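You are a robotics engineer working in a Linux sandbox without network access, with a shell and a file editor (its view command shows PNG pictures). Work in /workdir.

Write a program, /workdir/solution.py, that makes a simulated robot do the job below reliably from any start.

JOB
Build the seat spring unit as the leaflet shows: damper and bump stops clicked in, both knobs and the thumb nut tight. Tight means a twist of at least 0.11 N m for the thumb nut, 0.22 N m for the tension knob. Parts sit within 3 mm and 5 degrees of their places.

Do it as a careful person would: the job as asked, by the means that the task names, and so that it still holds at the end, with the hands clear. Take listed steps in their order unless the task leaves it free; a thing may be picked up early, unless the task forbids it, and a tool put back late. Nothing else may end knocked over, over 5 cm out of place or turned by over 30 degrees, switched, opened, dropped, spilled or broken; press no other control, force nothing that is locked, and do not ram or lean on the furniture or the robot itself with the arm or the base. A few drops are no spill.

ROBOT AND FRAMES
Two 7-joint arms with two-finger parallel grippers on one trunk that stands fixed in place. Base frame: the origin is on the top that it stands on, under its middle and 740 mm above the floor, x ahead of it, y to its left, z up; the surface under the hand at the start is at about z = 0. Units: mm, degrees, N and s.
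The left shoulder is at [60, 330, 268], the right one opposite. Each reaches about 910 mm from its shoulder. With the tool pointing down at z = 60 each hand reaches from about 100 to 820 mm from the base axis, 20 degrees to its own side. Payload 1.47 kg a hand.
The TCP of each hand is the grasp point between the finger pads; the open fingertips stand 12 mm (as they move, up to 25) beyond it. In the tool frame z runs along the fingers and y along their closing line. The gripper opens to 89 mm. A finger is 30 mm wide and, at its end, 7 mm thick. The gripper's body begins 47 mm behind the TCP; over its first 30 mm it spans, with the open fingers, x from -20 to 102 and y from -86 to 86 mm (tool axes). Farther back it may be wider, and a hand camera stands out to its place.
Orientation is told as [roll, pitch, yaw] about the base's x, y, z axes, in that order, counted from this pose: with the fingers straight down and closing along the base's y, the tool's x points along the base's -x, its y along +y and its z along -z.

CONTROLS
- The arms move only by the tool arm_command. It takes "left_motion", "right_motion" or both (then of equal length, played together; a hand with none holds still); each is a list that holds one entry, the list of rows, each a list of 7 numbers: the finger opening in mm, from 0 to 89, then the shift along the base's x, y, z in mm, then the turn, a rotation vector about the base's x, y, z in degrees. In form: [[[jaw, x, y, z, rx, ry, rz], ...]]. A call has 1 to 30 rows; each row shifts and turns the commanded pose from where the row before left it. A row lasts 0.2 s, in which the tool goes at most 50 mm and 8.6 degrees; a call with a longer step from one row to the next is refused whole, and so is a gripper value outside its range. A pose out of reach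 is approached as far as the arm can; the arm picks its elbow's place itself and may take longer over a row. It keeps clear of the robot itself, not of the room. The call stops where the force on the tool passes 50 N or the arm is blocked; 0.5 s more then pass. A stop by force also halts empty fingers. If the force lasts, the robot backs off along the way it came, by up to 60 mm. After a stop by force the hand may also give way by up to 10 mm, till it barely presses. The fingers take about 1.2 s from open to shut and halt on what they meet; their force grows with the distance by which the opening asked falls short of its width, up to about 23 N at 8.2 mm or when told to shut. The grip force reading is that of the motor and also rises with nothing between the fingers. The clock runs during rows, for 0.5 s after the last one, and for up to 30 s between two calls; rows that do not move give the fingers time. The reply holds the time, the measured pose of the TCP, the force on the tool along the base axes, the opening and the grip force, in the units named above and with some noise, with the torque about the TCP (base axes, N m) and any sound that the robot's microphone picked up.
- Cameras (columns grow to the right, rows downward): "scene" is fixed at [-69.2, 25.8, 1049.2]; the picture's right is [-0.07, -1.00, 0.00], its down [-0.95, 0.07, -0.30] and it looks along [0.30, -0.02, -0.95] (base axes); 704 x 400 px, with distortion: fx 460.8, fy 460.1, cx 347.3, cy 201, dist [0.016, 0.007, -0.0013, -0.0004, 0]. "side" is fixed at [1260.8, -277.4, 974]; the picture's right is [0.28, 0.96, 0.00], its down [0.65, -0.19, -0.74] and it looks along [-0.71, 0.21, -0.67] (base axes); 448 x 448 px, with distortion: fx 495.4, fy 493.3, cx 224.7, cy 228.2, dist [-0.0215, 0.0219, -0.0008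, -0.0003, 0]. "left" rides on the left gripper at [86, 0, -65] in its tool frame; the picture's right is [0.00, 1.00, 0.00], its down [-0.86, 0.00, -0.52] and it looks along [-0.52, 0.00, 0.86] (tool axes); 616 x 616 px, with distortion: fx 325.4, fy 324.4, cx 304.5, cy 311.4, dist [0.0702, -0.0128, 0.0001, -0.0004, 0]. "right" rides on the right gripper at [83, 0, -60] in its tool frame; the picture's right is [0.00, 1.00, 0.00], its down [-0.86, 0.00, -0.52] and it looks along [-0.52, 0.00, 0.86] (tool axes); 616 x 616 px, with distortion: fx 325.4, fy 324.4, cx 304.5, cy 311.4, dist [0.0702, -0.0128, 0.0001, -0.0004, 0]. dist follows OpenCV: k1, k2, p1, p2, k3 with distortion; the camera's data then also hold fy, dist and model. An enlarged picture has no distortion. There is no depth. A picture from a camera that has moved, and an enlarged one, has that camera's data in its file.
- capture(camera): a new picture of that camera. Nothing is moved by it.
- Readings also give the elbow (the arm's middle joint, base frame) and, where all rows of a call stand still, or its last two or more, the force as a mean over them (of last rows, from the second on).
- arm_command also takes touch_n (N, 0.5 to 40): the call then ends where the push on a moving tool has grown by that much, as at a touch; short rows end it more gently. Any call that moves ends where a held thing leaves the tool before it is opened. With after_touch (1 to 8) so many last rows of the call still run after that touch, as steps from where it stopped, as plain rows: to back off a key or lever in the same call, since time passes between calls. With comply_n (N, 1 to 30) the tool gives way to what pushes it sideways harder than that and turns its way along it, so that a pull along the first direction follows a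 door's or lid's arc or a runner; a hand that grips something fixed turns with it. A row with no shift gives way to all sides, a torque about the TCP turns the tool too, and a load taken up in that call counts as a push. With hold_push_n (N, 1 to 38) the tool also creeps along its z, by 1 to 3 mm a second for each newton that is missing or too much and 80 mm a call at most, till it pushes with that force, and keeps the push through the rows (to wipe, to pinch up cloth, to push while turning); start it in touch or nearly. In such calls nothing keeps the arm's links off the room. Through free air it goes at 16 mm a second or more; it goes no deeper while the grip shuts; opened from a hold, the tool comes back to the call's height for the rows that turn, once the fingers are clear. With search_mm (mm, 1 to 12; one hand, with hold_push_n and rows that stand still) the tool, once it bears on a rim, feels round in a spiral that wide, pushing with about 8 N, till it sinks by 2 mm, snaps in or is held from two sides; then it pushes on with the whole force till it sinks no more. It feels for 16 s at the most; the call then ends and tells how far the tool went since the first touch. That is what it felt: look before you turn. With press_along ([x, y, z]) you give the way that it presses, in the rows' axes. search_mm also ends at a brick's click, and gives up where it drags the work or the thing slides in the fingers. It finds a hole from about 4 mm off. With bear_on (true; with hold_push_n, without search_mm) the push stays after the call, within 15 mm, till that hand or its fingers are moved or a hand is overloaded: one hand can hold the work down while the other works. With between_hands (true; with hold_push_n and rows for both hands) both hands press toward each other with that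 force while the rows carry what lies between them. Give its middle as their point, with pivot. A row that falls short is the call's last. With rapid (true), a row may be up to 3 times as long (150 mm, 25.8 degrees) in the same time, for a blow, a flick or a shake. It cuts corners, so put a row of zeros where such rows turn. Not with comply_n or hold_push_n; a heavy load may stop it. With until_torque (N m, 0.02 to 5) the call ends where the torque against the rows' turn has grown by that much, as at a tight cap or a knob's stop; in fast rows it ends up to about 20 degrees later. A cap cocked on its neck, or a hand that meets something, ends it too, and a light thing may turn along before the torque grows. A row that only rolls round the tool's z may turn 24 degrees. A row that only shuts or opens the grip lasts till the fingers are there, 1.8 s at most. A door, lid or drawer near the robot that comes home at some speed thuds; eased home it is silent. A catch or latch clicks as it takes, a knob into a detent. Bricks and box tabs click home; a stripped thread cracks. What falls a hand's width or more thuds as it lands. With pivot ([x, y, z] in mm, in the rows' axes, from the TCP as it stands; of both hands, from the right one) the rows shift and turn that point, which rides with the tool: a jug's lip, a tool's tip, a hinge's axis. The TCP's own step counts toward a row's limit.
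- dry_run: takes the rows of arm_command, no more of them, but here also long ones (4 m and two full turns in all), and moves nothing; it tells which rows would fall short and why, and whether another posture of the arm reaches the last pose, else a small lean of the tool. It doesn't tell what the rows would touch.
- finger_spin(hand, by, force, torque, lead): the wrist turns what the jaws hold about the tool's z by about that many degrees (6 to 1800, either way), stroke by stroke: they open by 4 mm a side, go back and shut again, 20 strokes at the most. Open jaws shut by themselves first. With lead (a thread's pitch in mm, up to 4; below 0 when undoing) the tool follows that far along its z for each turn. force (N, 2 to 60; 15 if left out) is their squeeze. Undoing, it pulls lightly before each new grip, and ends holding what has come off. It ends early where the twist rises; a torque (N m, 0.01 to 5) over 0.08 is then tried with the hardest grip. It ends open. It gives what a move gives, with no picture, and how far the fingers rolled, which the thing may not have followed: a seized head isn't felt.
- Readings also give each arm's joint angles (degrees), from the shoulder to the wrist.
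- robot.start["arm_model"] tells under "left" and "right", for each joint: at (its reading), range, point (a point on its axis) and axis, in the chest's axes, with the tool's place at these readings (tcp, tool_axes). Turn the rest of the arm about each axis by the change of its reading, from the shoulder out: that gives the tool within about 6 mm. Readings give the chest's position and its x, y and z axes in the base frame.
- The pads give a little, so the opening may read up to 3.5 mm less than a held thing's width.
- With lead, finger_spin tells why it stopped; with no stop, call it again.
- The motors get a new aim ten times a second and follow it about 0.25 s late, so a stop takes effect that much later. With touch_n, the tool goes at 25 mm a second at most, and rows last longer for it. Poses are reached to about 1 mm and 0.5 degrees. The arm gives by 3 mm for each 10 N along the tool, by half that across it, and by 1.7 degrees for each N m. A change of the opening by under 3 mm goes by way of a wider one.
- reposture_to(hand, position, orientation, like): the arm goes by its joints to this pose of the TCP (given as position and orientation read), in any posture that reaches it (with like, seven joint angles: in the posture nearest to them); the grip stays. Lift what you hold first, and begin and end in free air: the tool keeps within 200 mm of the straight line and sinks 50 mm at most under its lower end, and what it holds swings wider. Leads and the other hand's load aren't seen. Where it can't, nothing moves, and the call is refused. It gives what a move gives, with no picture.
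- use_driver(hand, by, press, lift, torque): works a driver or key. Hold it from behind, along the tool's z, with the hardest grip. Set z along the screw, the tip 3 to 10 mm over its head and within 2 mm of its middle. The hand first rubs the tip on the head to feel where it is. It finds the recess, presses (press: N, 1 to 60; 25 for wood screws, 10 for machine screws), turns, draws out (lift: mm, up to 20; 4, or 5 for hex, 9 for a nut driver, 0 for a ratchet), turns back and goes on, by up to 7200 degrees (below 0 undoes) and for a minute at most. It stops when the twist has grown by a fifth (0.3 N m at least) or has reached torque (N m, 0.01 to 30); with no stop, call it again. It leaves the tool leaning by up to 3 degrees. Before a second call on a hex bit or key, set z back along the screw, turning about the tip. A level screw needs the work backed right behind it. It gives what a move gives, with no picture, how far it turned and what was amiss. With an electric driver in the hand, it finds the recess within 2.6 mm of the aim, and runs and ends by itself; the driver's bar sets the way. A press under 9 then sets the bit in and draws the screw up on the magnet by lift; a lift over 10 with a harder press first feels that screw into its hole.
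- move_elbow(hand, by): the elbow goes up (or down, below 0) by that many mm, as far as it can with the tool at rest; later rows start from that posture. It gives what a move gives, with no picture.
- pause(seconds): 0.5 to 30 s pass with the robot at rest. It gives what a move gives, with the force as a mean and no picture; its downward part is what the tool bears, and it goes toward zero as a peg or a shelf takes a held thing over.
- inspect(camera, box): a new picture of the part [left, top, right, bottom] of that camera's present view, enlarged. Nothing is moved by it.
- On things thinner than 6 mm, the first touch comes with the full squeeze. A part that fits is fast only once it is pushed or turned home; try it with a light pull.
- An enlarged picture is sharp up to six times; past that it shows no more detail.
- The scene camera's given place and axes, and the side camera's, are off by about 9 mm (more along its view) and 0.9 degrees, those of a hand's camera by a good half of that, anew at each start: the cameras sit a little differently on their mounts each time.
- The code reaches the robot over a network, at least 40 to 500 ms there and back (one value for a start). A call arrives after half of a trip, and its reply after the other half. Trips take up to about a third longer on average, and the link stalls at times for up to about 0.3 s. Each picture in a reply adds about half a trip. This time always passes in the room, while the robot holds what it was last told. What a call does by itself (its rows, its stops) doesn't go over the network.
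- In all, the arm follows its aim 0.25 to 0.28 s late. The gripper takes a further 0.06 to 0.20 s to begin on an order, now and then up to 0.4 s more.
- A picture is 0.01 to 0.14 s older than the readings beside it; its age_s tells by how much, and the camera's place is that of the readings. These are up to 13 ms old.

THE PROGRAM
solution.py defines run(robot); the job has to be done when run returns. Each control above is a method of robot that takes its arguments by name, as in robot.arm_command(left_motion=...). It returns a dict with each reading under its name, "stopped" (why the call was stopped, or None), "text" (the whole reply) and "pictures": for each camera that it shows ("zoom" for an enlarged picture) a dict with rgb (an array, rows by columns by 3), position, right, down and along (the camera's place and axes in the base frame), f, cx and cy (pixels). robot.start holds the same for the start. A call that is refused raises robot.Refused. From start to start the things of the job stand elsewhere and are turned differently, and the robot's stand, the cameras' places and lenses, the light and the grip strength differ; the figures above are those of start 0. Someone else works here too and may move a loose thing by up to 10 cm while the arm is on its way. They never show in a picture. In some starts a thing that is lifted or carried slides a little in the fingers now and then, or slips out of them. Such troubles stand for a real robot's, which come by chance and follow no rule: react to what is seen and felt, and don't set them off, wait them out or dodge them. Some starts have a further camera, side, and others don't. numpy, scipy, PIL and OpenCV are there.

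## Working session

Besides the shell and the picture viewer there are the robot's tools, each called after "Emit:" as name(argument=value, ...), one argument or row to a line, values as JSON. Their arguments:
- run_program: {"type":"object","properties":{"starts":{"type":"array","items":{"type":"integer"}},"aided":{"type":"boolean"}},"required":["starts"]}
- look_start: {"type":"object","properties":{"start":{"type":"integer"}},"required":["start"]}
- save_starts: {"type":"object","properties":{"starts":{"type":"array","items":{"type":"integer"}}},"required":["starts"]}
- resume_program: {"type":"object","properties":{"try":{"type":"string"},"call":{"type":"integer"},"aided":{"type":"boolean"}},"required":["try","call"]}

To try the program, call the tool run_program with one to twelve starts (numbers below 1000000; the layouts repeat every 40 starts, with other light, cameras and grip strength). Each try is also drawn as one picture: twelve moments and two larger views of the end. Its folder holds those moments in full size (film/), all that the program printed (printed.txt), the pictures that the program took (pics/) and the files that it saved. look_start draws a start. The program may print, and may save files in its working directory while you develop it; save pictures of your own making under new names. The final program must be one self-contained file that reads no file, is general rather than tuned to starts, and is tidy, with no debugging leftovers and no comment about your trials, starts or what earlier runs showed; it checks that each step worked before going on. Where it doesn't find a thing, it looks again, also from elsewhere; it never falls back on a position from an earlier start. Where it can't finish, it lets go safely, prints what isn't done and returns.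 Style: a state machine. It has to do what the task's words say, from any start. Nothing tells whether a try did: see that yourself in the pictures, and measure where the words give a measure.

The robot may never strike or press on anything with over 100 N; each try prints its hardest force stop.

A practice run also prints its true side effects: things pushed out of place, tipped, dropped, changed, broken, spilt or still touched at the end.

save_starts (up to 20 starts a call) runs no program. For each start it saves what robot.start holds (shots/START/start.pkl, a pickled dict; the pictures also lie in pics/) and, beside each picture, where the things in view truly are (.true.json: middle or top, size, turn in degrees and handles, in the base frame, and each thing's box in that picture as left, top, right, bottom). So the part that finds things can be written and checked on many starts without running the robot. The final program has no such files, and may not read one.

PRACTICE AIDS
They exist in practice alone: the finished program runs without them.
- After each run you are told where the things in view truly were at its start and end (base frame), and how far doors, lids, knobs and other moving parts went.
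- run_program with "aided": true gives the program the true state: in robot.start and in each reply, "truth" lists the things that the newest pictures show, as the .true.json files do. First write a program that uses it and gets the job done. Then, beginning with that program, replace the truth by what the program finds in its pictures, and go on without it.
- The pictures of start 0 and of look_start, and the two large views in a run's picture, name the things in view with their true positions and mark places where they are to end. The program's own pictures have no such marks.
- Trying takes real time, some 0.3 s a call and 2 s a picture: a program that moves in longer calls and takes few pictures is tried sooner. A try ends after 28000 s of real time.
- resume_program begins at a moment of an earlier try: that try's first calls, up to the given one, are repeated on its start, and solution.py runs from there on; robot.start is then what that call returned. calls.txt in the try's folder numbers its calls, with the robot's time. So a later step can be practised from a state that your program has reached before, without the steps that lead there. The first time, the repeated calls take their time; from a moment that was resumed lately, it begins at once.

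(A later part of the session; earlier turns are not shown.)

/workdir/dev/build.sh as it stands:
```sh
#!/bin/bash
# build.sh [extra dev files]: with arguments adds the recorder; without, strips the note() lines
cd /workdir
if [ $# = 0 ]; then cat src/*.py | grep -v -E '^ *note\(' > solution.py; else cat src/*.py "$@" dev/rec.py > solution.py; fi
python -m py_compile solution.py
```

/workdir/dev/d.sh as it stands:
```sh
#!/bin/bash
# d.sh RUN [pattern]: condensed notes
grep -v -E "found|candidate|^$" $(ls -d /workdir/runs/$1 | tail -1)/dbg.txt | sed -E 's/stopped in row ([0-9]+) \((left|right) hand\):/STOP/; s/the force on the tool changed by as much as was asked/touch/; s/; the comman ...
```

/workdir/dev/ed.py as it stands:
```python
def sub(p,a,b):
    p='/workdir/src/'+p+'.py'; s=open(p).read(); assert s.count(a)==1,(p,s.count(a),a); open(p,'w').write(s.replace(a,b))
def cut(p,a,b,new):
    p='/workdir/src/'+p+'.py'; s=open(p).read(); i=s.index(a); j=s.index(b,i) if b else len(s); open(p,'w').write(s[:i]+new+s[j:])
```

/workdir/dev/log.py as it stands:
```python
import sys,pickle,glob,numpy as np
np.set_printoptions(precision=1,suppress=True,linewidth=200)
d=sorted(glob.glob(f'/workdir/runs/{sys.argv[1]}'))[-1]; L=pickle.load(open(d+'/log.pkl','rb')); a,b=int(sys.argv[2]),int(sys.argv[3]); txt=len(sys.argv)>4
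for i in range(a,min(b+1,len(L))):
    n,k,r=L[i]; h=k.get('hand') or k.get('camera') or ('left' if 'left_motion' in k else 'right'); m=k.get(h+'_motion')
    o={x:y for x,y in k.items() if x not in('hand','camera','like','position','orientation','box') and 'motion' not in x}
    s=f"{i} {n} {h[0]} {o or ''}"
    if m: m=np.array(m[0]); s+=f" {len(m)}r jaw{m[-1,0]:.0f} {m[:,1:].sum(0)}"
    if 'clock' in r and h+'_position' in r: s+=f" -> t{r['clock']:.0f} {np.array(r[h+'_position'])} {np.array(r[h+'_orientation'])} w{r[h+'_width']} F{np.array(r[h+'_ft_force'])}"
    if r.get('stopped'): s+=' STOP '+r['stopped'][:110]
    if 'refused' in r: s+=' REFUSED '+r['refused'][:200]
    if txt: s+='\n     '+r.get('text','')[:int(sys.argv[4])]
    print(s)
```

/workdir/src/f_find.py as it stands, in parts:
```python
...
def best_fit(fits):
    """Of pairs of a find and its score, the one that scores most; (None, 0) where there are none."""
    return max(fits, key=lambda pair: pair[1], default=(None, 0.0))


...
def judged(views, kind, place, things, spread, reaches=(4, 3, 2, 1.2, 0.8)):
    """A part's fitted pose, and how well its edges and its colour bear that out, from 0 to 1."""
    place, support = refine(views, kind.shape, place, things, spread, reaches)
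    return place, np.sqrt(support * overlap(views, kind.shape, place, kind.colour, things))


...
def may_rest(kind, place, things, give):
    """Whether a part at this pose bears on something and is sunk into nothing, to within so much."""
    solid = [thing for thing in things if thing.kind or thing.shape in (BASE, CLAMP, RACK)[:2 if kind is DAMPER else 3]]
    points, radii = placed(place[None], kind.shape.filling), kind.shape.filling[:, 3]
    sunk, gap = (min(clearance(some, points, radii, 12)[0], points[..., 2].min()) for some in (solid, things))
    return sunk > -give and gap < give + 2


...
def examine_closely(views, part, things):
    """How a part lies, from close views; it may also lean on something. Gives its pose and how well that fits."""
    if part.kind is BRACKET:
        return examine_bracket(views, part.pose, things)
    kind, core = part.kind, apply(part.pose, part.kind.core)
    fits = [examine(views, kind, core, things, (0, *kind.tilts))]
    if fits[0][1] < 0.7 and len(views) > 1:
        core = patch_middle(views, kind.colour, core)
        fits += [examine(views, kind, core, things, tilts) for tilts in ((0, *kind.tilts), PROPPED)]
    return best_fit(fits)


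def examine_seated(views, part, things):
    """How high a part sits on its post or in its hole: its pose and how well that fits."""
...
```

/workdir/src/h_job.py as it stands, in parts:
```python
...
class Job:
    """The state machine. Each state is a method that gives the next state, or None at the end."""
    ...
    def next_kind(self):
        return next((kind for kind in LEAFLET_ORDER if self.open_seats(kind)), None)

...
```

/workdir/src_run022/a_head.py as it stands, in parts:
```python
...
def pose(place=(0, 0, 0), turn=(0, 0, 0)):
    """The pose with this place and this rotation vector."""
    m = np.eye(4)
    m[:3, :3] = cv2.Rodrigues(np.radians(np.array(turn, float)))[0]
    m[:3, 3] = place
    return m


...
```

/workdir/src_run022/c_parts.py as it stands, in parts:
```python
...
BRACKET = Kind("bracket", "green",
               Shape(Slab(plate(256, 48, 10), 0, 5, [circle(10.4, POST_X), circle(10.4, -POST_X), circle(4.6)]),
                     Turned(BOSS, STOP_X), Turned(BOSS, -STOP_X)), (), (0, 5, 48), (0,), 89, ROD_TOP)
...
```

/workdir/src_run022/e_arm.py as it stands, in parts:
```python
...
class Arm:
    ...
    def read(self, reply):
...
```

```bash
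cd /workdir && export OMP_NUM_THREADS=1 && cat > /tmp/e.py <<'E'
exec(open('dev/ed.py').read())
sub('f_find','''    return best_fit(fits)


def examine_seated''','''    place, score = best_fit(fits)
    for turn in (6 * X, -6 * X, 6 * Y, -6 * Y) if 0.5 < score < 0.75 and len(views) > 1 else ():
        guess = place @ pose(kind.core, turn) @ pose(-kind.core)
        guess, score = judged(views, kind, guess, things, [4, 4, 6, 10, 10, 10])
        fits.append((guess, (score - 0.08) * may_rest(kind, guess, things, 3)))
    return best_fit(fits)


def examine_seated''')
E
python /tmp/e.py; echo "022_start127 344 choose" > dev/resume.txt; bash dev/build.sh dev/resume.py dev/dbg.py dev/skip.py; cat dev/skip.py dev/inject.py; ls runs | tail -3
```

```text
def _skip(self):
    self.part.fast = self.part.home = True; self.attempts = 0
    self.plan.arm.lift(self.plan.pick.rise)
    return self.choose
_skip.__name__ = 'tighten'
Job.tighten = _skip


import random as _rd
_hop, _DROPPED = Arm.hop, set()
_RNG = _rd.Random()
def _dropping_hop(self, tool, joints):
    name = self.load and self.load.name
    far = np.linalg.norm((tool - self.pose)[:2, 3]) if name else 0
    key = (name, sum(t.home for t in self.things))
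    if far > 60 and key not in _DROPPED:
        _DROPPED.add(key)
        if _RNG.random() < DROP_CHANCE * (0.3 if name == 'bracket' else 1):
            share = _RNG.choice([_RNG.random(), _RNG.random(), 1.0])
            a, b = self.joints, joints
            at = lambda s: self.chain.forward((a + min(s, 1) * (b - a))[None])[0][0]
            _hop(self, at(share), a + share * (b - a))
            step = (at(share + min(70 / far, 0.4)) - at(share))[:3, 3] / 2
            load, self.load = self.load, None
            self.play([[float(self.jaw), *(step / 2).tolist(), 0, 0, 0], [float(self.width + 14), *step.tolist(), 0, 0, 0], [float(self.width + 14), *(step / 2).tolist(), 0, 0, 0]] + [[float(self.width + 14)] + [0] * 6] * 3)
            self.aim, self.jaw = self.pose, self.width
            load.pose = self.pose @ self.hold
            note('INJECTED DROP', name, load.middle, round(share, 2))
            raise Slipped('dropped on purpose')
    _hop(self, tool, joints)
Arm.hop = _dropping_hop
DROP_CHANCE = 0.4
022_start137
022_start138
022_start139
```

Emit:
resume_program(
  try="022_start127",
  call=344,
  aided=true,
)

```text
start 127: the program ran to its end; ended at 1079 s after 86 calls; force stops 0; side effects: none; picture: runs/023_start127/film.png
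truly, at the start (base frame, mm): spring unit base middle [600.0, -30.0, 64.0], turned 180.0 degrees; seat bracket middle [677.0, 193.0, 12.0], turned -10.0 degrees; rubber buffer middle [130.0, 95.0, 6.0], turned 49.0 degrees; spring cup middle [610.0, -137.0, 10.0], turned 81.0 degrees; coil spring middle [863.0, -257.0, 36.0], turned 88.0 degrees; guide bush middle [205.0, -153.0, 14.0], turned 134.0 degrees; spring cup middle [802.0, 29.0, 10.0], turned -172.0 degrees; coil spring middle [831.0, -47.0, 36.0], turned -32.0 degrees; guide bush middle [280.0, 226.0, 14.0], turned -83.0 degrees; damper middle [214.0, -75.0, 55.0], turned 178.0 degrees; thumb nut middle [332.0, -185.0, 9.0], turned -134.0 degrees; bump stop middle [342.0, 91.0, 24.0], turned 10.0 degrees; tension knob middle [435.0, 70.0, 12.0], turned 170.0 degrees; bump stop middle [510.0, 164.0, 24.0], turned 161.0 degrees; tension knob middle [395.0, 234.0, 12.0], turned 109.0 degrees; parts rack middle [270.0, -51.0, 9.0], turned 178.0 degrees
truly, at the end (base frame, mm): spring unit base middle [600.0, -30.0, 64.0], turned 180.0 degrees; seat bracket middle [677.0, 193.0, 12.0], turned -10.0 degrees; rubber buffer middle [130.0, 95.0, 6.0], turned 49.0 degrees; spring cup middle [500.0, -30.0, 22.0], turned -143.0 degrees; coil spring middle [853.0, -327.0, 36.0], turned 87.0 degrees; guide bush middle [205.0, -153.0, 14.0], turned 134.0 degrees; spring cup middle [700.0, -30.0, 22.0], turned -35.0 degrees; coil spring middle [700.0, -29.0, 53.0], turned -108.0 degrees; guide bush middle [280.0, 226.0, 14.0], turned -83.0 degrees; damper middle [600.0, -30.0, 67.0], turned 148.0 degrees; thumb nut middle [332.0, -185.0, 9.0], turned -134.0 degrees; bump stop middle [648.0, -30.0, 27.0], turned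 160.0 degrees; tension knob middle [435.0, 70.0, 12.0], turned 170.0 degrees; bump stop middle [552.0, -30.0, 27.0], turned 12.0 degrees; tension knob middle [395.0, 234.0, 12.0], turned 109.0 degrees
a spring is missing
no way to take the spring
no way to take the spring
no way to take the spring
no way to take the spring
no way to take the spring
no way to take the spring
not done: 1 x spring
not done: 1 x bracket
not done: 2 x guide bush
not done: 2 x tension knob
not done: 1 x rubber buffer
not done: 1 x thumb nut
calls 87 real 834 cpu 585 MB 288 began 17:21:59
```

```bash
cd /workdir && bash dev/d.sh 023_start127 170 | head -30; python dev/log.py 023_start127 0 12 0 | cut -c1-220
```

```text
[4 731s] again [('spring', array([864.8, -256.9, 36.]), 0)]
[4 731s] missing [] 2
[9 744s] look_over spring [863.2 -256.9 36.] 0 52 0.9
[9 744s] plan spring right -100 18.9 lean 20 drop 0 roll -27
[14 781s] seen [860.3 -254.5 0.] [-2.9 2.4 0.] 0 0.12
[18 787s] again [('spring', array([852.8, -326.6, 36.]), 0)]
[18 787s] missing [] 1
[24 797s] look_over spring [853.3 -326.5 36.] 0 -51 0.79
[24 797s] nudge spring [853.3 -326.5 36.] None
[30 835s] again [('spring', array([853.5, -327.2, 36.]), 0)]
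[30 835s] missing [] 2
[36 846s] look_over spring [852.9 -326.9 36.5] 0 -16 0.78
[36 846s] nudge spring [852.9 -326.9 36.5] None
[42 887s] again [('spring', array([853.1, -326.7, 36.]), 0)]
[42 887s] missing [] 2
[48 896s] look_over spring [852.6 -327. 36.] 0 56 0.75
[48 896s] nudge spring [852.6 -327. 36.] None
[54 935s] again [('spring', array([853.5, -327. , 36.]), 0)]
[54 935s] missing [] 2
[60 946s] look_over spring [852.5 -326.5 35.2] 0 -31 0.74
[60 946s] nudge spring [852.5 -326.5 35.2] None
[66 985s] again [('spring', array([852.9, -326.6, 36.]), 0)]
[66 985s] missing [] 2
[72 994s] look_over spring [852.7 -326.9 36.] 0 46 0.75
[72 994s] nudge spring [852.7 -326.9 36.] None
[78 1035s] again [('spring', array([853.1, -326.7, 36.]), 0)]
[78 1035s] missing [] 2
[84 1046s] look_over spring [853.3 -326.6 36.] 0 -60 0.81
[84 1046s] nudge spring [853.3 -326.6 36.] None
0 start r  -> t726 [ 725.5 -144.4  176.2] [  0.3 -30.2 -40.1] w88.4 F[-0.6 -0.1 -1.1]
     
1 reposture_to r  -> t729 [520.9  70.5 264.6] [  0.2   0.  -40. ] w88.4 F[ 0.8  0.1 -0.5]
     
2 capture r 
     
3 reposture_to r  -> t731 [571.3 -29.9 264.5] [  0.3   0.  -40. ] w88.4 F[0.1 0.7 0. ]
     
4 capture r 
     
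5 reposture_to r  -> t738 [ 727.2 -144.8  175.6] [  0.1 -29.9 -39.9] w88.4 F[ 0.6 -0.3 -0.4]
     
6 inspect r 
     
7 reposture_to r  -> t741 [ 771.  -177.   172.4] [  37.4    0.3 -130.1] w88.4 F[0.4 0.7 0.1]
     
8 reposture_to r  -> t744 [ 810.6 -208.5  170.1] [  0.1  45.1 140.1] w88.4 F[-0.7  1.2 -0.7]
     
9 inspect r 
     
10 arm_command r  2r jaw70 [0. 0. 0. 0. 0. 0.] -> t776 [ 810.5 -208.9  170.2] [  0.2  45.1 140.2] w69.6 F[ 0.9 -0.2  1.6]
     
11 reposture_to r  -> t777 [ 810.1 -210.5  300.3] [ -0.1  44.8 140.1] w69.6 F[ 0.1  0.4 -1. ]
     
12 reposture_to r  -> t779 [ 800.4 -256.1  300.1] [  28.5   18.  -155.7] w69.6 F[ 0.3  0.3 -0.9]
     
```

```bash
cd /workdir && python dev/log.py 023_start127 12 16 0 | cut -c1-220; echo "022_start131 83 choose" > dev/resume.txt
cat > dev/stop_after.py <<'E'

_choose = Job.choose
def _choose_until(self):
    return self.finish if self.next_kind() is BRACKET else _choose(self)
_choose_until.__name__ = 'choose'
Job.choose = _choose_until
E
bash dev/build.sh dev/resume.py dev/dbg.py dev/stop_after.py
```

```text
12 reposture_to r  -> t779 [ 800.4 -256.1  300.1] [  28.5   18.  -155.7] w69.6 F[ 0.3  0.3 -0.9]
     
13 reposture_to r  -> t781 [ 859.7 -250.   107.6] [  28.5   18.  -155.8] w69.6 F[ 0.1 -0.7  0. ]
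     
14 inspect r 
     
15 arm_command r  2r jaw89 [0. 0. 0. 0. 0. 0.] -> t784 [ 859.9 -249.9  106.6] [  28.6   18.  -155.8] w88.6 F[ 0.8  0.1 -0.5]
     
16 reposture_to r  -> t785 [ 860.  -250.6  168. ] [  28.4   17.8 -155.8] w88.6 F[-0.6 -0.4 -1. ]
     
```

Emit:
resume_program(
  try="022_start131",
  call=83,
  aided=true,
)

```text
start 131: the program ran to its end; ended at 704 s after 262 calls; force stops 0; side effects: none; picture: runs/024_start131/film.png
truly, at the start (base frame, mm): spring unit base middle [446.0, -191.0, 64.0], turned -45.0 degrees; seat bracket middle [296.0, -374.0, 18.0], turned -81.0 degrees; rubber buffer middle [448.0, -498.0, 6.0], turned -171.0 degrees; spring cup middle [132.0, -172.0, 10.0], turned -62.0 degrees; coil spring middle [231.0, -31.0, 36.0], turned -97.0 degrees; guide bush middle [500.0, -423.0, 14.0], turned 149.0 degrees; spring cup middle [127.0, 122.0, 10.0], turned 58.0 degrees; coil spring middle [535.0, -141.0, 36.0], turned -117.0 degrees; guide bush middle [554.0, -447.0, 14.0], turned 141.0 degrees; damper middle [741.0, -357.0, 55.0], turned -42.0 degrees; thumb nut middle [595.0, -184.0, 9.0], turned -4.0 degrees; bump stop middle [529.0, -375.0, 24.0], turned -49.0 degrees; tension knob middle [692.0, -542.0, 12.0], turned 87.0 degrees; bump stop middle [860.0, -283.0, 24.0], turned 28.0 degrees; tension knob middle [780.0, -493.0, 12.0], turned -158.0 degrees; bracket rest middle [362.0, -291.0, 6.0], turned -51.0 degrees
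truly, at the end (base frame, mm): spring unit base middle [445.0, -191.0, 64.0], turned -45.0 degrees; seat bracket middle [296.0, -374.0, 18.0], turned -81.0 degrees; rubber buffer middle [448.0, -498.0, 6.0], turned -171.0 degrees; spring cup middle [516.0, -261.0, 22.0], turned 146.0 degrees; coil spring middle [376.0, -121.0, 53.0], turned 39.0 degrees; guide bush middle [500.0, -423.0, 14.0], turned 149.0 degrees; spring cup middle [375.0, -120.0, 22.0], turned 171.0 degrees; coil spring middle [516.0, -262.0, 53.0], turned -30.0 degrees; guide bush middle [554.0, -447.0, 14.0], turned 141.0 degrees; damper middle [445.0, -191.0, 67.0], turned 31.0 degrees; thumb nut middle [597.0, -185.0, 9.0], turned -6.0 degrees; bump stop middle [411.0, -157.0, 27.0], turned 177.0 degrees; tension knob middle [692.0, -542.0, 12.0], turned 87.0 degrees; bump stop middle [479.0, -225.0, 27.0], turned 29.0 degrees; tension knob middle [780.0, -493.0, 12.0], turned -158.0 degrees
no way to take the damper
carry: the part slipped out of the fingers
pick: the fingers met something on the way to the spring
pick: the part slipped out of the fingers
not done: 1 x bracket
not done: 2 x guide bush
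not done: 2 x tension knob
not done: 1 x rubber buffer
not done: 1 x thumb nut
calls 263 real 526 cpu 142 MB 295 began 17:39:29
```

```bash
cd /workdir && bash dev/d.sh 024_start131 170 | grep -v -E "base|down|over \[|gripped" | head -70
```

```text
[5 179s] look_over damper [588.5 -151.3 19.2] 83 45 0.65
[5 179s] make_room damper spring -40 True
[5 179s] plan spring right None 1.5 lean 0 drop 0 roll 0.0
[8 210s] seen [535.3 -141. -0.] [0.2 -0.1 -0.] 0 0.91
[17 224s] TROUBLE carry the part slipped out of the fingers
[22 230s] again [('spring', array([382.6, -28.5, 22.]), 90)]
[22 230s] missing [] 1
[26 238s] look_over damper [586.4 -154.8 25.9] 74 44 0.85
[26 238s] plan damper left None 18.6 lean 70 drop 0 roll 0.0
[33 266s] seen [548.6 -191.5 11.1] [0.4 0. 0.] 74 0.95
[41 278s] held [0. -0.5 -0.4] [0.1 0.1 -0.2] 0.96 26.2
[50 291s] look_over damper [236. 81.5 12.5] 90 30 0.87
[50 291s] plan damper left 0 5.0 lean 24 drop 0 roll 0.0
[54 303s] seen [188.1 53.6 12.3] [-0.2 -0.4 -0.] 90 0.95
[64 319s] held [0.5 -0.3 -0.5] [-0. 0.8 0.1] 0.97 25.1
[71 329s] pushed [-0.4 0.3 0.4] [-4.6 5.7 12.6] False True
[74 333s] check [-0.5 0.6 -0.8] 0.97
[74 333s] plan bump stop right 48 1.2 lean 0 drop 0 roll 0.0
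[81 363s] seen [529.1 -375. -0.] [-0. -0.2 -0.] 0 0.85
[91 379s] held [-0.4 -0.3 -0.1] [0. -0.1 -0.] 0.97 23.9
[98 393s] searched [-0.3 -0.9 -0.2] [1.1 -0.2 0.4] STOP it sank and bears again, or is held from two sides
[102 397s] check [0. -0.9 -1.] 0.88
[102 397s] plan bump stop right -48 11.1 lean 60 drop 0 roll 0.0
[107 420s] seen [859.5 -282.2 -0.] [-1.2 0.3 -0.] 0 0.94
[117 436s] held [0. -0.4 0.2] [0.1 0. 0.2] 0.97 24.4
[126 447s] check [-0.2 0.3 -0.5] 0.9
[126 447s] plan spring cup right 100 5.1 lean 8 drop 42 roll 0.0
[131 468s] seen [127.4 121.6 -0.] [0.3 -0.5 -0.] 0 0.97
[141 484s] held [0. -0.3 0.4] [-0.1 0.2 -0.1] 0.96 29.4
[147 492s] check [-0.2 0.5 -0.2] 0.99
[147 492s] plan spring cup right -100 6.1 lean 38 drop 0 roll 0.0
[151 499s] seen [131.8 -171.5 -0.] [0.5 0.6 -0.] 0 0.94
[161 513s] held [-0. -0.4 0.3] [0.2 -0.2 -0.3] 0.98 30.0
[169 525s] check [0.6 -0.5 -0.3] 0.96
[174 533s] look_over spring [382.9 -29.3 22.] 90 164 0.76
[174 533s] plan spring right 100 0.8 lean 0 drop 0 roll 0.0
[177 545s] seen [231. -31.4 -0.] [0.4 -0.2 -0.] 0 0.88
[179 549s] TROUBLE pick the fingers met something on the way to the spring
[185 556s] again [('spring', array([204.4, -78. , 36.]), 0)]
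[185 556s] missing [] 1
[190 564s] look_over spring [204.2 -78. 36.] 0 92 0.77
[190 564s] plan spring left 100 1.1 lean 0 drop 0 roll 0.0
[196 584s] seen [203.6 -78.1 -0.] [-0.6 -0.2 -0.] 0 0.87
[206 599s] held [-1. -0.2 -0.7] [-0.1 -1. 0.] 0.93 43.6
[212 609s] check [1.4 -0.2 -0.1] 0.96
[212 609s] plan spring right -100 4.0 lean 24 drop 0 roll 0.0
[219 623s] seen [417.5 -39. 22.] [0. 0.3 0.] 90 0.83
[223 631s] TROUBLE pick the part slipped out of the fingers
[231 641s] again [('spring', array([349.9, -26.8, 22.]), 90)]
[231 641s] missing [] 2
[235 651s] look_over spring [349.2 -27.4 22.] 90 156 0.74
[235 651s] plan spring right -100 4.3 lean 30 drop 0 roll 0.0
[240 665s] seen [382. -41.9 22.] [-0.1 -0. 0.] 90 0.79
[251 685s] held [-13. 0.4 6.6] [-0.7 -10.8 0.3] 0.76 42.1
[251 685s] adapt -100 0.4
[253 687s] held [-0.1 -0. 0.1] [0. -0.1 -0.] 0.78 42.1
[260 699s] check [1.2 -0.6 -0.6] 0.96
```

```bash
cd /workdir && export OMP_NUM_THREADS=1 && (python dev/t_plan.py 7 12 > /tmp/a.txt 2>&1 & python dev/t_plan.py 22 39 18 > /tmp/b.txt 2>&1; wait); cut -c1-400 /tmp/a.txt /tmp/b.txt; bash dev/build.sh dev/dbg.py; awk 'length>120 && !/note\(/' src/*.py; cp -r src src_run025
```

```text
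7 cup l 6.1(t38) | spring r 17.9(t24) | spin r 7.7(t4) 46s
12 cup l 7.2(t38) | cup l 7.4(t45) | spin r 7.7(t4) 8s
22 cup l 5.9(t24 d42) 16s
39 cup r 6.5(t38) 11s
18  13s
```

Emit:
run_program(
  starts=[87,90,92,96,101,102,103,105,107,108,109],
  aided=true,
)

```text
start 87: the program ran to its end; ended at 1370 s after 416 calls; force stops 0; side effects: none; picture: runs/025_start87/film.png
truly, at the start (base frame, mm): spring unit base middle [600.0, -30.0, 64.0], turned 180.0 degrees; seat bracket middle [677.0, 193.0, 12.0], turned -10.0 degrees; rubber buffer middle [130.0, 95.0, 6.0], turned 49.0 degrees; spring cup middle [610.0, -137.0, 10.0], turned 81.0 degrees; coil spring middle [863.0, -257.0, 36.0], turned 88.0 degrees; guide bush middle [205.0, -153.0, 14.0], turned 134.0 degrees; spring cup middle [802.0, 29.0, 10.0], turned -172.0 degrees; coil spring middle [831.0, -47.0, 36.0], turned -32.0 degrees; guide bush middle [280.0, 226.0, 14.0], turned -83.0 degrees; damper middle [214.0, -75.0, 55.0], turned 178.0 degrees; thumb nut middle [332.0, -185.0, 9.0], turned -134.0 degrees; bump stop middle [342.0, 91.0, 24.0], turned 10.0 degrees; tension knob middle [435.0, 70.0, 12.0], turned 170.0 degrees; bump stop middle [510.0, 164.0, 24.0], turned 161.0 degrees; tension knob middle [395.0, 234.0, 12.0], turned 109.0 degrees; bracket rest middle [600.0, 100.0, 6.0], turned 180.0 degrees
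truly, at the end (base frame, mm): spring unit base middle [600.0, -30.0, 64.0], turned 180.0 degrees; seat bracket middle [601.0, -30.0, 101.0], turned 0.0 degrees; rubber buffer middle [600.0, -30.0, 100.0], turned 79.0 degrees; spring cup middle [499.0, -30.0, 21.0], turned -145.0 degrees; coil spring middle [500.0, -30.0, 53.0], turned -4.0 degrees; guide bush middle [501.0, -30.0, 94.0], turned -151.0 degrees; spring cup middle [699.0, -31.0, 21.0], turned 144.0 degrees; coil spring middle [698.0, -31.0, 53.0], turned -61.0 degrees; guide bush middle [700.0, -31.0, 94.0], turned 97.0 degrees; damper middle [600.0, -30.0, 67.0], turned 28.0 degrees; thumb nut middle [600.0, -30.0, 114.0], turned -149.0 degrees; bump stop middle [648.0, -30.0, 27.0], turned 160.0 degrees; tension knob middle [500.0, -30.0, 119.0], turned -17.0 degrees; bump stop middle [552.0, -30.0, 27.0], turned 11.0 degrees; tension knob middle [700.0, -30.0, 119.0], turned 129.0 degrees
calls 417 real 1520 cpu 217 MB 340 began 17:50:51

start 90: the program ran to its end; ended at 1302 s after 449 calls; force stops 0; side effects: none; picture: runs/025_start90/film.png
truly, at the start (base frame, mm): spring unit base middle [396.0, -74.0, 64.0], turned 87.0 degrees; seat bracket middle [215.0, -128.0, 24.0], turned 81.0 degrees; spring cup middle [99.0, 212.0, 10.0], turned 22.0 degrees; coil spring middle [267.0, 375.0, 36.0], turned -44.0 degrees; guide bush middle [397.0, -542.0, 14.0], turned 32.0 degrees; spring cup middle [275.0, 114.0, 10.0], turned 121.0 degrees; coil spring middle [411.0, 116.0, 36.0], turned -92.0 degrees; guide bush middle [486.0, -145.0, 14.0], turned -68.0 degrees; damper middle [453.0, -411.0, 55.0], turned -84.0 degrees; thumb nut middle [249.0, -494.0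, 9.0], turned -124.0 degrees; bump stop middle [541.0, -435.0, 24.0], turned 37.0 degrees; tension knob middle [312.0, -295.0, 12.0], turned 28.0 degrees; bump stop middle [531.0, -350.0, 24.0], turned 128.0 degrees; tension knob middle [57.0, -229.0, 12.0], turned 119.0 degrees; leaflet middle [628.0, -81.0, 133.0], turned -91.0 degrees; parts rack middle [421.0, -359.0, 9.0], turned -84.0 degrees
truly, at the end (base frame, mm): spring unit base middle [396.0, -74.0, 64.0], turned 87.0 degrees; seat bracket middle [396.0, -74.0, 101.0], turned -93.0 degrees; rubber buffer middle [397.0, -74.0, 100.0], turned -49.0 degrees; spring cup middle [392.0, -173.0, 21.0], turned -54.0 degrees; coil spring middle [392.0, -172.0, 53.0], turned -61.0 degrees; guide bush middle [391.0, -174.0, 94.0], turned -57.0 degrees; spring cup middle [400.0, 25.0, 21.0], turned -149.0 degrees; coil spring middle [400.0, 24.0, 53.0], turned -35.0 degrees; guide bush middle [400.0, 26.0, 94.0], turned 62.0 degrees; damper middle [396.0, -74.0, 67.0], turned -41.0 degrees; thumb nut middle [396.0, -74.0, 114.0], turned 158.0 degrees; bump stop middle [398.0, -26.0, 27.0], turned -132.0 degrees; tension knob middle [400.0, 26.0, 119.0], turned -77.0 degrees; bump stop middle [394.0, -122.0, 27.0], turned 156.0 degrees; tension knob middle [391.0, -174.0, 119.0], turned -103.0 degrees
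a rubber buffer is missing
calls 450 real 1334 cpu 92 MB 301 began 17:51:51

start 92: the program ran to its end; ended at 1156 s after 412 calls; force stops 0; side effects: none; picture: runs/025_start92/film.png
truly, at the start (base frame, mm): spring unit base middle [600.0, -30.0, 64.0], turned 180.0 degrees; seat bracket middle [628.0, 214.0, 14.0], turned -116.0 degrees; rubber buffer middle [332.0, 176.0, 6.0], turned 20.0 degrees; spring cup middle [855.0, 188.0, 10.0], turned 127.0 degrees; coil spring middle [615.0, -134.0, 36.0], turned -146.0 degrees; guide bush middle [325.0, 91.0, 14.0], turned -148.0 degrees; spring cup middle [868.0, 47.0, 10.0], turned -171.0 degrees; coil spring middle [745.0, 209.0, 36.0], turned -85.0 degrees; guide bush middle [217.0, -214.0, 14.0], turned -133.0 degrees; damper middle [248.0, -125.0, 55.0], turned -165.0 degrees; thumb nut middle [137.0, 71.0, 9.0], turned -59.0 degrees; bump stop middle [258.0, 63.0, 24.0], turned 28.0 degrees; tension knob middle [241.0, 134.0, 12.0], turned 114.0 degrees; bump stop middle [150.0, -2.0, 24.0], turned 138.0 degrees; tension knob middle [453.0, 145.0, 12.0], turned -158.0 degrees; bracket rest middle [579.0, 131.0, 6.0], turned 167.0 degrees
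truly, at the end (base frame, mm): spring unit base middle [600.0, -30.0, 64.0], turned 180.0 degrees; seat bracket middle [600.0, -31.0, 101.0], turned 0.0 degrees; rubber buffer middle [600.0, -31.0, 100.0], turned -55.0 degrees; spring cup middle [700.0, -31.0, 21.0], turned 22.0 degrees; coil spring middle [500.0, -30.0, 53.0], turned -176.0 degrees; guide bush middle [500.0, -30.0, 94.0], turned 16.0 degrees; spring cup middle [500.0, -30.0, 21.0], turned 115.0 degrees; coil spring middle [701.0, -32.0, 53.0], turned -41.0 degrees; guide bush middle [699.0, -31.0, 94.0], turned -42.0 degrees; damper middle [600.0, -30.0, 67.0], turned -150.0 degrees; thumb nut middle [600.0, -30.0, 114.0], turned 151.0 degrees; bump stop middle [552.0, -30.0, 27.0], turned -17.0 degrees; tension knob middle [700.0, -31.0, 119.0], turned 109.0 degrees; bump stop middle [648.0, -30.0, 27.0], turned -163.0 degrees; tension knob middle [500.0, -30.0, 119.0], turned 29.0 degrees
calls 413 real 1236 cpu 79 MB 327 began 17:50:54

start 96: the program ran to its end; ended at 1211 s after 376 calls; force stops 0; side effects: none; picture: runs/025_start96/film.png
truly, at the start (base frame, mm): spring unit base middle [472.0, 32.0, 64.0], turned 90.0 degrees; seat bracket middle [196.0, 146.0, 12.0], turned 94.0 degrees; rubber buffer middle [197.0, -119.0, 6.0], turned -131.0 degrees; spring cup middle [354.0, 41.0, 10.0], turned -134.0 degrees; coil spring middle [520.0, 399.0, 36.0], turned 172.0 degrees; guide bush middle [287.0, -109.0, 14.0], turned -104.0 degrees; spring cup middle [324.0, 216.0, 10.0], turned 117.0 degrees; coil spring middle [403.0, 289.0, 36.0], turned -80.0 degrees; guide bush middle [240.0, -194.0, 14.0], turned 31.0 degrees; damper middle [426.0, -298.0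, 55.0], turned -91.0 degrees; thumb nut middle [509.0, -281.0, 9.0], turned 80.0 degrees; bump stop middle [267.0, -49.0, 24.0], turned 0.0 degrees; tension knob middle [109.0, -93.0, 12.0], turned -82.0 degrees; bump stop middle [318.0, -386.0, 24.0], turned -179.0 degrees; tension knob middle [442.0, -428.0, 12.0], turned -64.0 degrees; parts rack middle [401.0, -242.0, 9.0], turned -91.0 degrees
truly, at the end (base frame, mm): spring unit base middle [472.0, 32.0, 64.0], turned 90.0 degrees; seat bracket middle [472.0, 32.0, 101.0], turned -89.0 degrees; rubber buffer middle [472.0, 31.0, 100.0], turned 34.0 degrees; spring cup middle [472.0, 132.0, 21.0], turned -31.0 degrees; coil spring middle [472.0, 131.0, 53.0], turned -158.0 degrees; guide bush middle [471.0, 131.0, 94.0], turned 76.0 degrees; spring cup middle [473.0, -68.0, 21.0], turned -155.0 degrees; coil spring middle [473.0, -67.0, 53.0], turned -35.0 degrees; guide bush middle [472.0, -68.0, 94.0], turned 46.0 degrees; damper middle [472.0, 32.0, 67.0], turned -61.0 degrees; thumb nut middle [472.0, 32.0, 114.0], turned -19.0 degrees; bump stop middle [472.0, 80.0, 27.0], turned 135.0 degrees; tension knob middle [473.0, -68.0, 119.0], turned 69.0 degrees; bump stop middle [472.0, -16.0, 27.0], turned -74.0 degrees; tension knob middle [471.0, 132.0, 119.0], turned -59.0 degrees
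calls 377 real 1331 cpu 106 MB 303 began 17:51:15

start 101: the program ran to its end; ended at 1268 s after 423 calls; force stops 0; side effects: none; picture: runs/025_start101/film.png
truly, at the start (base frame, mm): spring unit base middle [330.0, 0.0, 64.0], turned -90.0 degrees; seat bracket middle [210.0, -5.0, 24.0], turned -82.0 degrees; rubber buffer middle [490.0, -372.0, 6.0], turned 108.0 degrees; spring cup middle [212.0, 381.0, 10.0], turned 118.0 degrees; coil spring middle [400.0, 189.0, 36.0], turned -48.0 degrees; guide bush middle [83.0, -70.0, 14.0], turned 31.0 degrees; spring cup middle [484.0, 304.0, 10.0], turned 24.0 degrees; coil spring middle [259.0, 265.0, 36.0], turned -79.0 degrees; guide bush middle [429.0, -145.0, 14.0], turned 144.0 degrees; damper middle [396.0, -355.0, 55.0], turned -90.0 degrees; thumb nut middle [205.0, -274.0, 9.0], turned 6.0 degrees; bump stop middle [371.0, -178.0, 24.0], turned -20.0 degrees; tension knob middle [222.0, -205.0, 12.0], turned -142.0 degrees; bump stop middle [208.0, -329.0, 24.0], turned -172.0 degrees; tension knob middle [99.0, -191.0, 12.0], turned 80.0 degrees; leaflet middle [585.0, 26.0, 133.0], turned -93.0 degrees
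truly, at the end (base frame, mm): spring unit base middle [330.0, 0.0, 64.0], turned -90.0 degrees; seat bracket middle [330.0, -1.0, 101.0], turned -90.0 degrees; rubber buffer middle [331.0, -1.0, 100.0], turned -26.0 degrees; spring cup middle [330.0, -100.0, 21.0], turned 43.0 degrees; coil spring middle [332.0, 99.0, 53.0], turned -48.0 degrees; guide bush middle [330.0, -100.0, 94.0], turned 32.0 degrees; spring cup middle [331.0, 100.0, 21.0], turned 45.0 degrees; coil spring middle [330.0, -99.0, 53.0], turned -109.0 degrees; guide bush middle [330.0, 100.0, 94.0], turned -82.0 degrees; damper middle [330.0, 0.0, 67.0], turned -30.0 degrees; thumb nut middle [330.0, 0.0, 114.0], turned -155.0 degrees; bump stop middle [330.0, 48.0, 27.0], turned 130.0 degrees; tension knob middle [330.0, 100.0, 119.0], turned 103.0 degrees; bump stop middle [330.0, -48.0, 27.0], turned -140.0 degrees; tension knob middle [330.0, -100.0, 119.0], turned -104.0 degrees
the bump stop has not clicked in
pick: the fingers did not close on the spring cup as they should
calls 424 real 1387 cpu 139 MB 319 began 17:50:53

start 102: the program ran to its end; ended at 1263 s after 445 calls; force stops 0; side effects: none; picture: runs/025_start102/film.png
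truly, at the start (base frame, mm): spring unit base middle [550.0, -80.0, 64.0], turned 180.0 degrees; seat bracket middle [749.0, 138.0, 12.0], turned -25.0 degrees; rubber buffer middle [270.0, -347.0, 6.0], turned 69.0 degrees; spring cup middle [590.0, -187.0, 10.0], turned -89.0 degrees; coil spring middle [850.0, -300.0, 36.0], turned -71.0 degrees; guide bush middle [416.0, 69.0, 14.0], turned 72.0 degrees; spring cup middle [752.0, -13.0, 10.0], turned -65.0 degrees; coil spring middle [861.0, -187.0, 36.0], turned -122.0 degrees; guide bush middle [508.0, -183.0, 14.0], turned -68.0 degrees; damper middle [207.0, -118.0, 55.0], turned 175.0 degrees; thumb nut middle [246.0, -221.0, 9.0], turned -131.0 degrees; bump stop middle [361.0, -194.0, 24.0], turned 140.0 degrees; tension knob middle [520.0, 204.0, 12.0], turned 6.0 degrees; bump stop middle [178.0, 13.0, 24.0], turned -7.0 degrees; tension knob middle [308.0, 122.0, 12.0], turned 33.0 degrees; leaflet middle [550.0, -339.0, 133.0], turned 180.0 degrees
truly, at the end (base frame, mm): spring unit base middle [550.0, -80.0, 64.0], turned 180.0 degrees; seat bracket middle [550.0, -81.0, 101.0], turned 0.0 degrees; rubber buffer middle [550.0, -81.0, 100.0], turned -160.0 degrees; spring cup middle [651.0, -80.0, 21.0], turned 143.0 degrees; coil spring middle [450.0, -80.0, 53.0], turned -104.0 degrees; guide bush middle [449.0, -80.0, 94.0], turned 57.0 degrees; spring cup middle [450.0, -80.0, 21.0], turned -119.0 degrees; coil spring middle [652.0, -81.0, 53.0], turned 164.0 degrees; guide bush middle [651.0, -80.0, 94.0], turned -96.0 degrees; damper middle [550.0, -80.0, 67.0], turned -171.0 degrees; thumb nut middle [550.0, -80.0, 114.0], turned 48.0 degrees; bump stop middle [598.0, -80.0, 27.0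], turned -11.0 degrees; tension knob middle [450.0, -80.0, 119.0], turned -37.0 degrees; bump stop middle [502.0, -80.0, 27.0], turned -97.0 degrees; tension knob middle [650.0, -80.0, 119.0], turned -76.0 degrees
pick: the fingers did not close on the guide bush as they should
calls 446 real 1330 cpu 103 MB 335 began 17:51:47

start 103: the program ran to its end; ended at 1607 s after 536 calls; force stops 0; side effects: none; picture: runs/025_start103/film.png
truly, at the start (base frame, mm): spring unit base middle [380.0, -50.0, 64.0], turned -90.0 degrees; seat bracket middle [181.0, -22.0, 21.0], turned -112.0 degrees; rubber buffer middle [170.0, -370.0, 6.0], turned 62.0 degrees; spring cup middle [498.0, 211.0, 10.0], turned -31.0 degrees; coil spring middle [484.0, -22.0, 36.0], turned 162.0 degrees; guide bush middle [317.0, -360.0, 14.0], turned 7.0 degrees; spring cup middle [262.0, 331.0, 10.0], turned 13.0 degrees; coil spring middle [484.0, 50.0, 36.0], turned 171.0 degrees; guide bush middle [152.0, -208.0, 14.0], turned 59.0 degrees; damper middle [469.0, -384.0, 55.0], turned -82.0 degrees; thumb nut middle [288.0, -427.0, 9.0], turned -64.0 degrees; bump stop middle [238.0, -286.0, 24.0], turned -9.0 degrees; tension knob middle [244.0, -225.0, 12.0], turned 68.0 degrees; bump stop middle [525.0, -463.0, 24.0], turned -48.0 degrees; tension knob middle [317.0, -284.0, 12.0], turned -161.0 degrees; bracket rest middle [239.0, -43.0, 6.0], turned -78.0 degrees
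truly, at the end (base frame, mm): spring unit base middle [380.0, -50.0, 64.0], turned -90.0 degrees; seat bracket middle [380.0, -50.0, 101.0], turned -90.0 degrees; rubber buffer middle [380.0, -50.0, 100.0], turned -43.0 degrees; spring cup middle [380.0, 49.0, 21.0], turned 26.0 degrees; coil spring middle [382.0, -149.0, 53.0], turned -10.0 degrees; guide bush middle [380.0, -150.0, 94.0], turned -8.0 degrees; spring cup middle [381.0, -150.0, 21.0], turned -56.0 degrees; coil spring middle [380.0, 49.0, 53.0], turned -175.0 degrees; guide bush middle [379.0, 50.0, 94.0], turned -91.0 degrees; damper middle [380.0, -50.0, 67.0], turned -37.0 degrees; thumb nut middle [380.0, -50.0, 114.0], turned -156.0 degrees; bump stop middle [380.0, -2.0, 27.0], turned 165.0 degrees; tension knob middle [380.0, -150.0, 119.0], turned -46.0 degrees; bump stop middle [380.0, -98.0, 27.0], turned 43.0 degrees; tension knob middle [380.0, 50.0, 119.0], turned 105.0 degrees
carry: the part slipped out of the fingers
the bump stop is not in its place
the bump stop has not clicked in
pick: the part slipped out of the fingers
pick: the fingers did not close on the spring as they should
calls 537 real 1684 cpu 292 MB 306 began 17:51:16

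start 105: the program ran to its end; ended at 1246 s after 393 calls; force stops 0; side effects: none; picture: runs/025_start105/film.png
truly, at the start (base frame, mm): spring unit base middle [380.0, -200.0, 64.0], turned -90.0 degrees; seat bracket middle [264.0, -241.0, 24.0], turned -97.0 degrees; rubber buffer middle [286.0, -537.0, 6.0], turned 78.0 degrees; spring cup middle [462.0, 8.0, 10.0], turned -94.0 degrees; coil spring middle [480.0, -182.0, 36.0], turned 68.0 degrees; guide bush middle [491.0, -558.0, 14.0], turned -17.0 degrees; spring cup middle [290.0, 207.0, 10.0], turned -126.0 degrees; coil spring middle [442.0, 182.0, 36.0], turned -148.0 degrees; guide bush middle [428.0, -409.0, 14.0], turned 161.0 degrees; damper middle [404.0, -609.0, 55.0], turned -99.0 degrees; thumb nut middle [160.0, -216.0, 9.0], turned 176.0 degrees; bump stop middle [478.0, -342.0, 24.0], turned 179.0 degrees; tension knob middle [194.0, -451.0, 12.0], turned -48.0 degrees; bump stop middle [189.0, -523.0, 24.0], turned -31.0 degrees; tension knob middle [182.0, -54.0, 12.0], turned -32.0 degrees; leaflet middle [639.0, -200.0, 133.0], turned -90.0 degrees
truly, at the end (base frame, mm): spring unit base middle [379.0, -200.0, 64.0], turned -90.0 degrees; seat bracket middle [379.0, -200.0, 101.0], turned -90.0 degrees; rubber buffer middle [380.0, -200.0, 100.0], turned 3.0 degrees; spring cup middle [380.0, -100.0, 21.0], turned -101.0 degrees; coil spring middle [379.0, -301.0, 53.0], turned 82.0 degrees; guide bush middle [380.0, -100.0, 94.0], turned 89.0 degrees; spring cup middle [379.0, -301.0, 21.0], turned -59.0 degrees; coil spring middle [379.0, -100.0, 53.0], turned -58.0 degrees; guide bush middle [379.0, -300.0, 94.0], turned -167.0 degrees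; damper middle [379.0, -200.0, 67.0], turned -25.0 degrees; thumb nut middle [379.0, -200.0, 114.0], turned 11.0 degrees; bump stop middle [380.0, -152.0, 27.0], turned -16.0 degrees; tension knob middle [379.0, -300.0, 119.0], turned -161.0 degrees; bump stop middle [379.0, -248.0, 27.0], turned 15.0 degrees; tension knob middle [380.0, -100.0, 119.0], turned 105.0 degrees
calls 394 real 1287 cpu 82 MB 304 began 17:51:19

start 107: the program ran to its end; ended at 1329 s after 442 calls; force stops 0; side effects: none; picture: runs/025_start107/film.png
truly, at the start (base frame, mm): spring unit base middle [380.0, -50.0, 64.0], turned -90.0 degrees; seat bracket middle [143.0, -120.0, 20.0], turned -5.0 degrees; rubber buffer middle [466.0, -496.0, 6.0], turned 160.0 degrees; spring cup middle [214.0, 67.0, 10.0], turned -171.0 degrees; coil spring middle [285.0, 53.0, 36.0], turned -4.0 degrees; guide bush middle [264.0, -229.0, 14.0], turned -97.0 degrees; spring cup middle [260.0, 326.0, 10.0], turned 177.0 degrees; coil spring middle [244.0, 173.0, 36.0], turned -168.0 degrees; guide bush middle [273.0, -467.0, 14.0], turned -162.0 degrees; damper middle [427.0, -400.0, 55.0], turned -91.0 degrees; thumb nut middle [476.0, -204.0, 9.0], turned -50.0 degrees; bump stop middle [405.0, -516.0, 24.0], turned -128.0 degrees; tension knob middle [265.0, -315.0, 12.0], turned 153.0 degrees; bump stop middle [503.0, -263.0, 24.0], turned 158.0 degrees; tension knob middle [493.0, -63.0, 12.0], turned 66.0 degrees; parts rack middle [402.0, -345.0, 9.0], turned -91.0 degrees
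truly, at the end (base frame, mm): spring unit base middle [380.0, -50.0, 64.0], turned -90.0 degrees; seat bracket middle [380.0, -51.0, 101.0], turned -90.0 degrees; rubber buffer middle [380.0, -50.0, 100.0], turned -125.0 degrees; spring cup middle [380.0, 51.0, 21.0], turned -75.0 degrees; coil spring middle [381.0, 51.0, 53.0], turned 101.0 degrees; guide bush middle [380.0, -150.0, 94.0], turned -97.0 degrees; spring cup middle [381.0, -150.0, 21.0], turned 114.0 degrees; coil spring middle [382.0, -150.0, 53.0], turned -77.0 degrees; guide bush middle [380.0, 50.0, 94.0], turned -112.0 degrees; damper middle [380.0, -50.0, 67.0], turned -30.0 degrees; thumb nut middle [380.0, -50.0, 114.0], turned -110.0 degrees; bump stop middle [380.0, -98.0, 27.0], turned -28.0 degrees; tension knob middle [380.0, -150.0, 119.0], turned -45.0 degrees; bump stop middle [380.0, -2.0, 27.0], turned 129.0 degrees; tension knob middle [380.0, 50.0, 119.0], turned -60.0 degrees
pick: the fingers did not close on the bump stop as they should
the bump stop has not clicked in
calls 443 real 1397 cpu 102 MB 309 began 17:51:48

start 108: the program ran to its end; ended at 1557 s after 487 calls; force stops 0; side effects: none; picture: runs/025_start108/film.png
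truly, at the start (base frame, mm): spring unit base middle [360.0, 177.0, 64.0], turned 92.0 degrees; seat bracket middle [188.0, 154.0, 14.0], turned -73.0 degrees; rubber buffer middle [230.0, -221.0, 6.0], turned -162.0 degrees; spring cup middle [516.0, 446.0, 10.0], turned 134.0 degrees; coil spring middle [468.0, 257.0, 36.0], turned -11.0 degrees; guide bush middle [454.0, -46.0, 14.0], turned -176.0 degrees; spring cup middle [414.0, 375.0, 10.0], turned 83.0 degrees; coil spring middle [188.0, 346.0, 36.0], turned 157.0 degrees; guide bush middle [588.0, -258.0, 14.0], turned -83.0 degrees; damper middle [531.0, -319.0, 55.0], turned -82.0 degrees; thumb nut middle [224.0, -356.0, 9.0], turned 69.0 degrees; bump stop middle [269.0, -267.0, 24.0], turned -88.0 degrees; tension knob middle [337.0, -106.0, 12.0], turned 129.0 degrees; bump stop middle [393.0, -26.0, 24.0], turned 48.0 degrees; tension knob middle [165.0, -87.0, 12.0], turned -127.0 degrees; leaflet middle [644.0, 52.0, 133.0], turned -90.0 degrees
truly, at the end (base frame, mm): spring unit base middle [360.0, 177.0, 64.0], turned 92.0 degrees; seat bracket middle [360.0, 177.0, 101.0], turned 93.0 degrees; rubber buffer middle [360.0, 177.0, 100.0], turned -83.0 degrees; spring cup middle [364.0, 78.0, 21.0], turned 159.0 degrees; coil spring middle [365.0, 79.0, 53.0], turned 21.0 degrees; guide bush middle [364.0, 77.0, 94.0], turned -41.0 degrees; spring cup middle [355.0, 277.0, 21.0], turned 40.0 degrees; coil spring middle [355.0, 276.0, 53.0], turned 85.0 degrees; guide bush middle [356.0, 277.0, 94.0], turned -26.0 degrees; damper middle [360.0, 177.0, 67.0], turned -34.0 degrees; thumb nut middle [360.0, 177.0, 114.0], turned -30.0 degrees; bump stop middle [362.0, 129.0, 27.0], turned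 -116.0 degrees; tension knob middle [364.0, 77.0, 119.0], turned 121.0 degrees; bump stop middle [358.0, 225.0, 27.0], turned 140.0 degrees; tension knob middle [356.0, 277.0, 119.0], turned 85.0 degrees
pick: the fingers did not close on the guide bush as they should
calls 488 real 1591 cpu 166 MB 305 began 17:50:50

start 109: the program ran to its end; ended at 1226 s after 389 calls; force stops 0; side effects: none; picture: runs/025_start109/film.png
truly, at the start (base frame, mm): spring unit base middle [397.0, 159.0, 64.0], turned -89.0 degrees; seat bracket middle [169.0, 174.0, 14.0], turned -155.0 degrees; rubber buffer middle [103.0, -90.0, 6.0], turned 98.0 degrees; spring cup middle [119.0, 485.0, 10.0], turned -179.0 degrees; coil spring middle [323.0, 387.0, 36.0], turned -45.0 degrees; guide bush middle [546.0, -151.0, 14.0], turned 171.0 degrees; spring cup middle [479.0, 477.0, 10.0], turned 4.0 degrees; coil spring middle [416.0, 379.0, 36.0], turned 37.0 degrees; guide bush middle [352.0, -14.0, 14.0], turned 169.0 degrees; damper middle [446.0, -211.0, 55.0], turned -88.0 degrees; thumb nut middle [279.0, 8.0, 9.0], turned 122.0 degrees; bump stop middle [349.0, -340.0, 24.0], turned -56.0 degrees; tension knob middle [301.0, -124.0, 12.0], turned 106.0 degrees; bump stop middle [574.0, -210.0, 24.0], turned -41.0 degrees; tension knob middle [176.0, 51.0, 12.0], turned 56.0 degrees; leaflet middle [600.0, 156.0, 133.0], turned -89.0 degrees
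truly, at the end (base frame, mm): spring unit base middle [396.0, 159.0, 64.0], turned -89.0 degrees; seat bracket middle [396.0, 160.0, 101.0], turned -90.0 degrees; rubber buffer middle [397.0, 159.0, 100.0], turned 115.0 degrees; spring cup middle [398.0, 58.0, 21.0], turned -24.0 degrees; coil spring middle [398.0, 59.0, 53.0], turned -158.0 degrees; guide bush middle [398.0, 59.0, 94.0], turned 8.0 degrees; spring cup middle [396.0, 259.0, 21.0], turned -95.0 degrees; coil spring middle [397.0, 259.0, 53.0], turned 8.0 degrees; guide bush middle [395.0, 259.0, 94.0], turned -175.0 degrees; damper middle [396.0, 159.0, 67.0], turned 17.0 degrees; thumb nut middle [396.0, 159.0, 114.0], turned -161.0 degrees; bump stop middle [397.0, 111.0, 27.0], turned -25.0 degrees; tension knob middle [395.0, 259.0, 119.0], turned -15.0 degrees; bump stop middle [396.0, 207.0, 27.0], turned 95.0 degrees; tension knob middle [398.0, 59.0, 119.0], turned -47.0 degrees
calls 390 real 1215 cpu 73 MB 303 began 17:51:20
```

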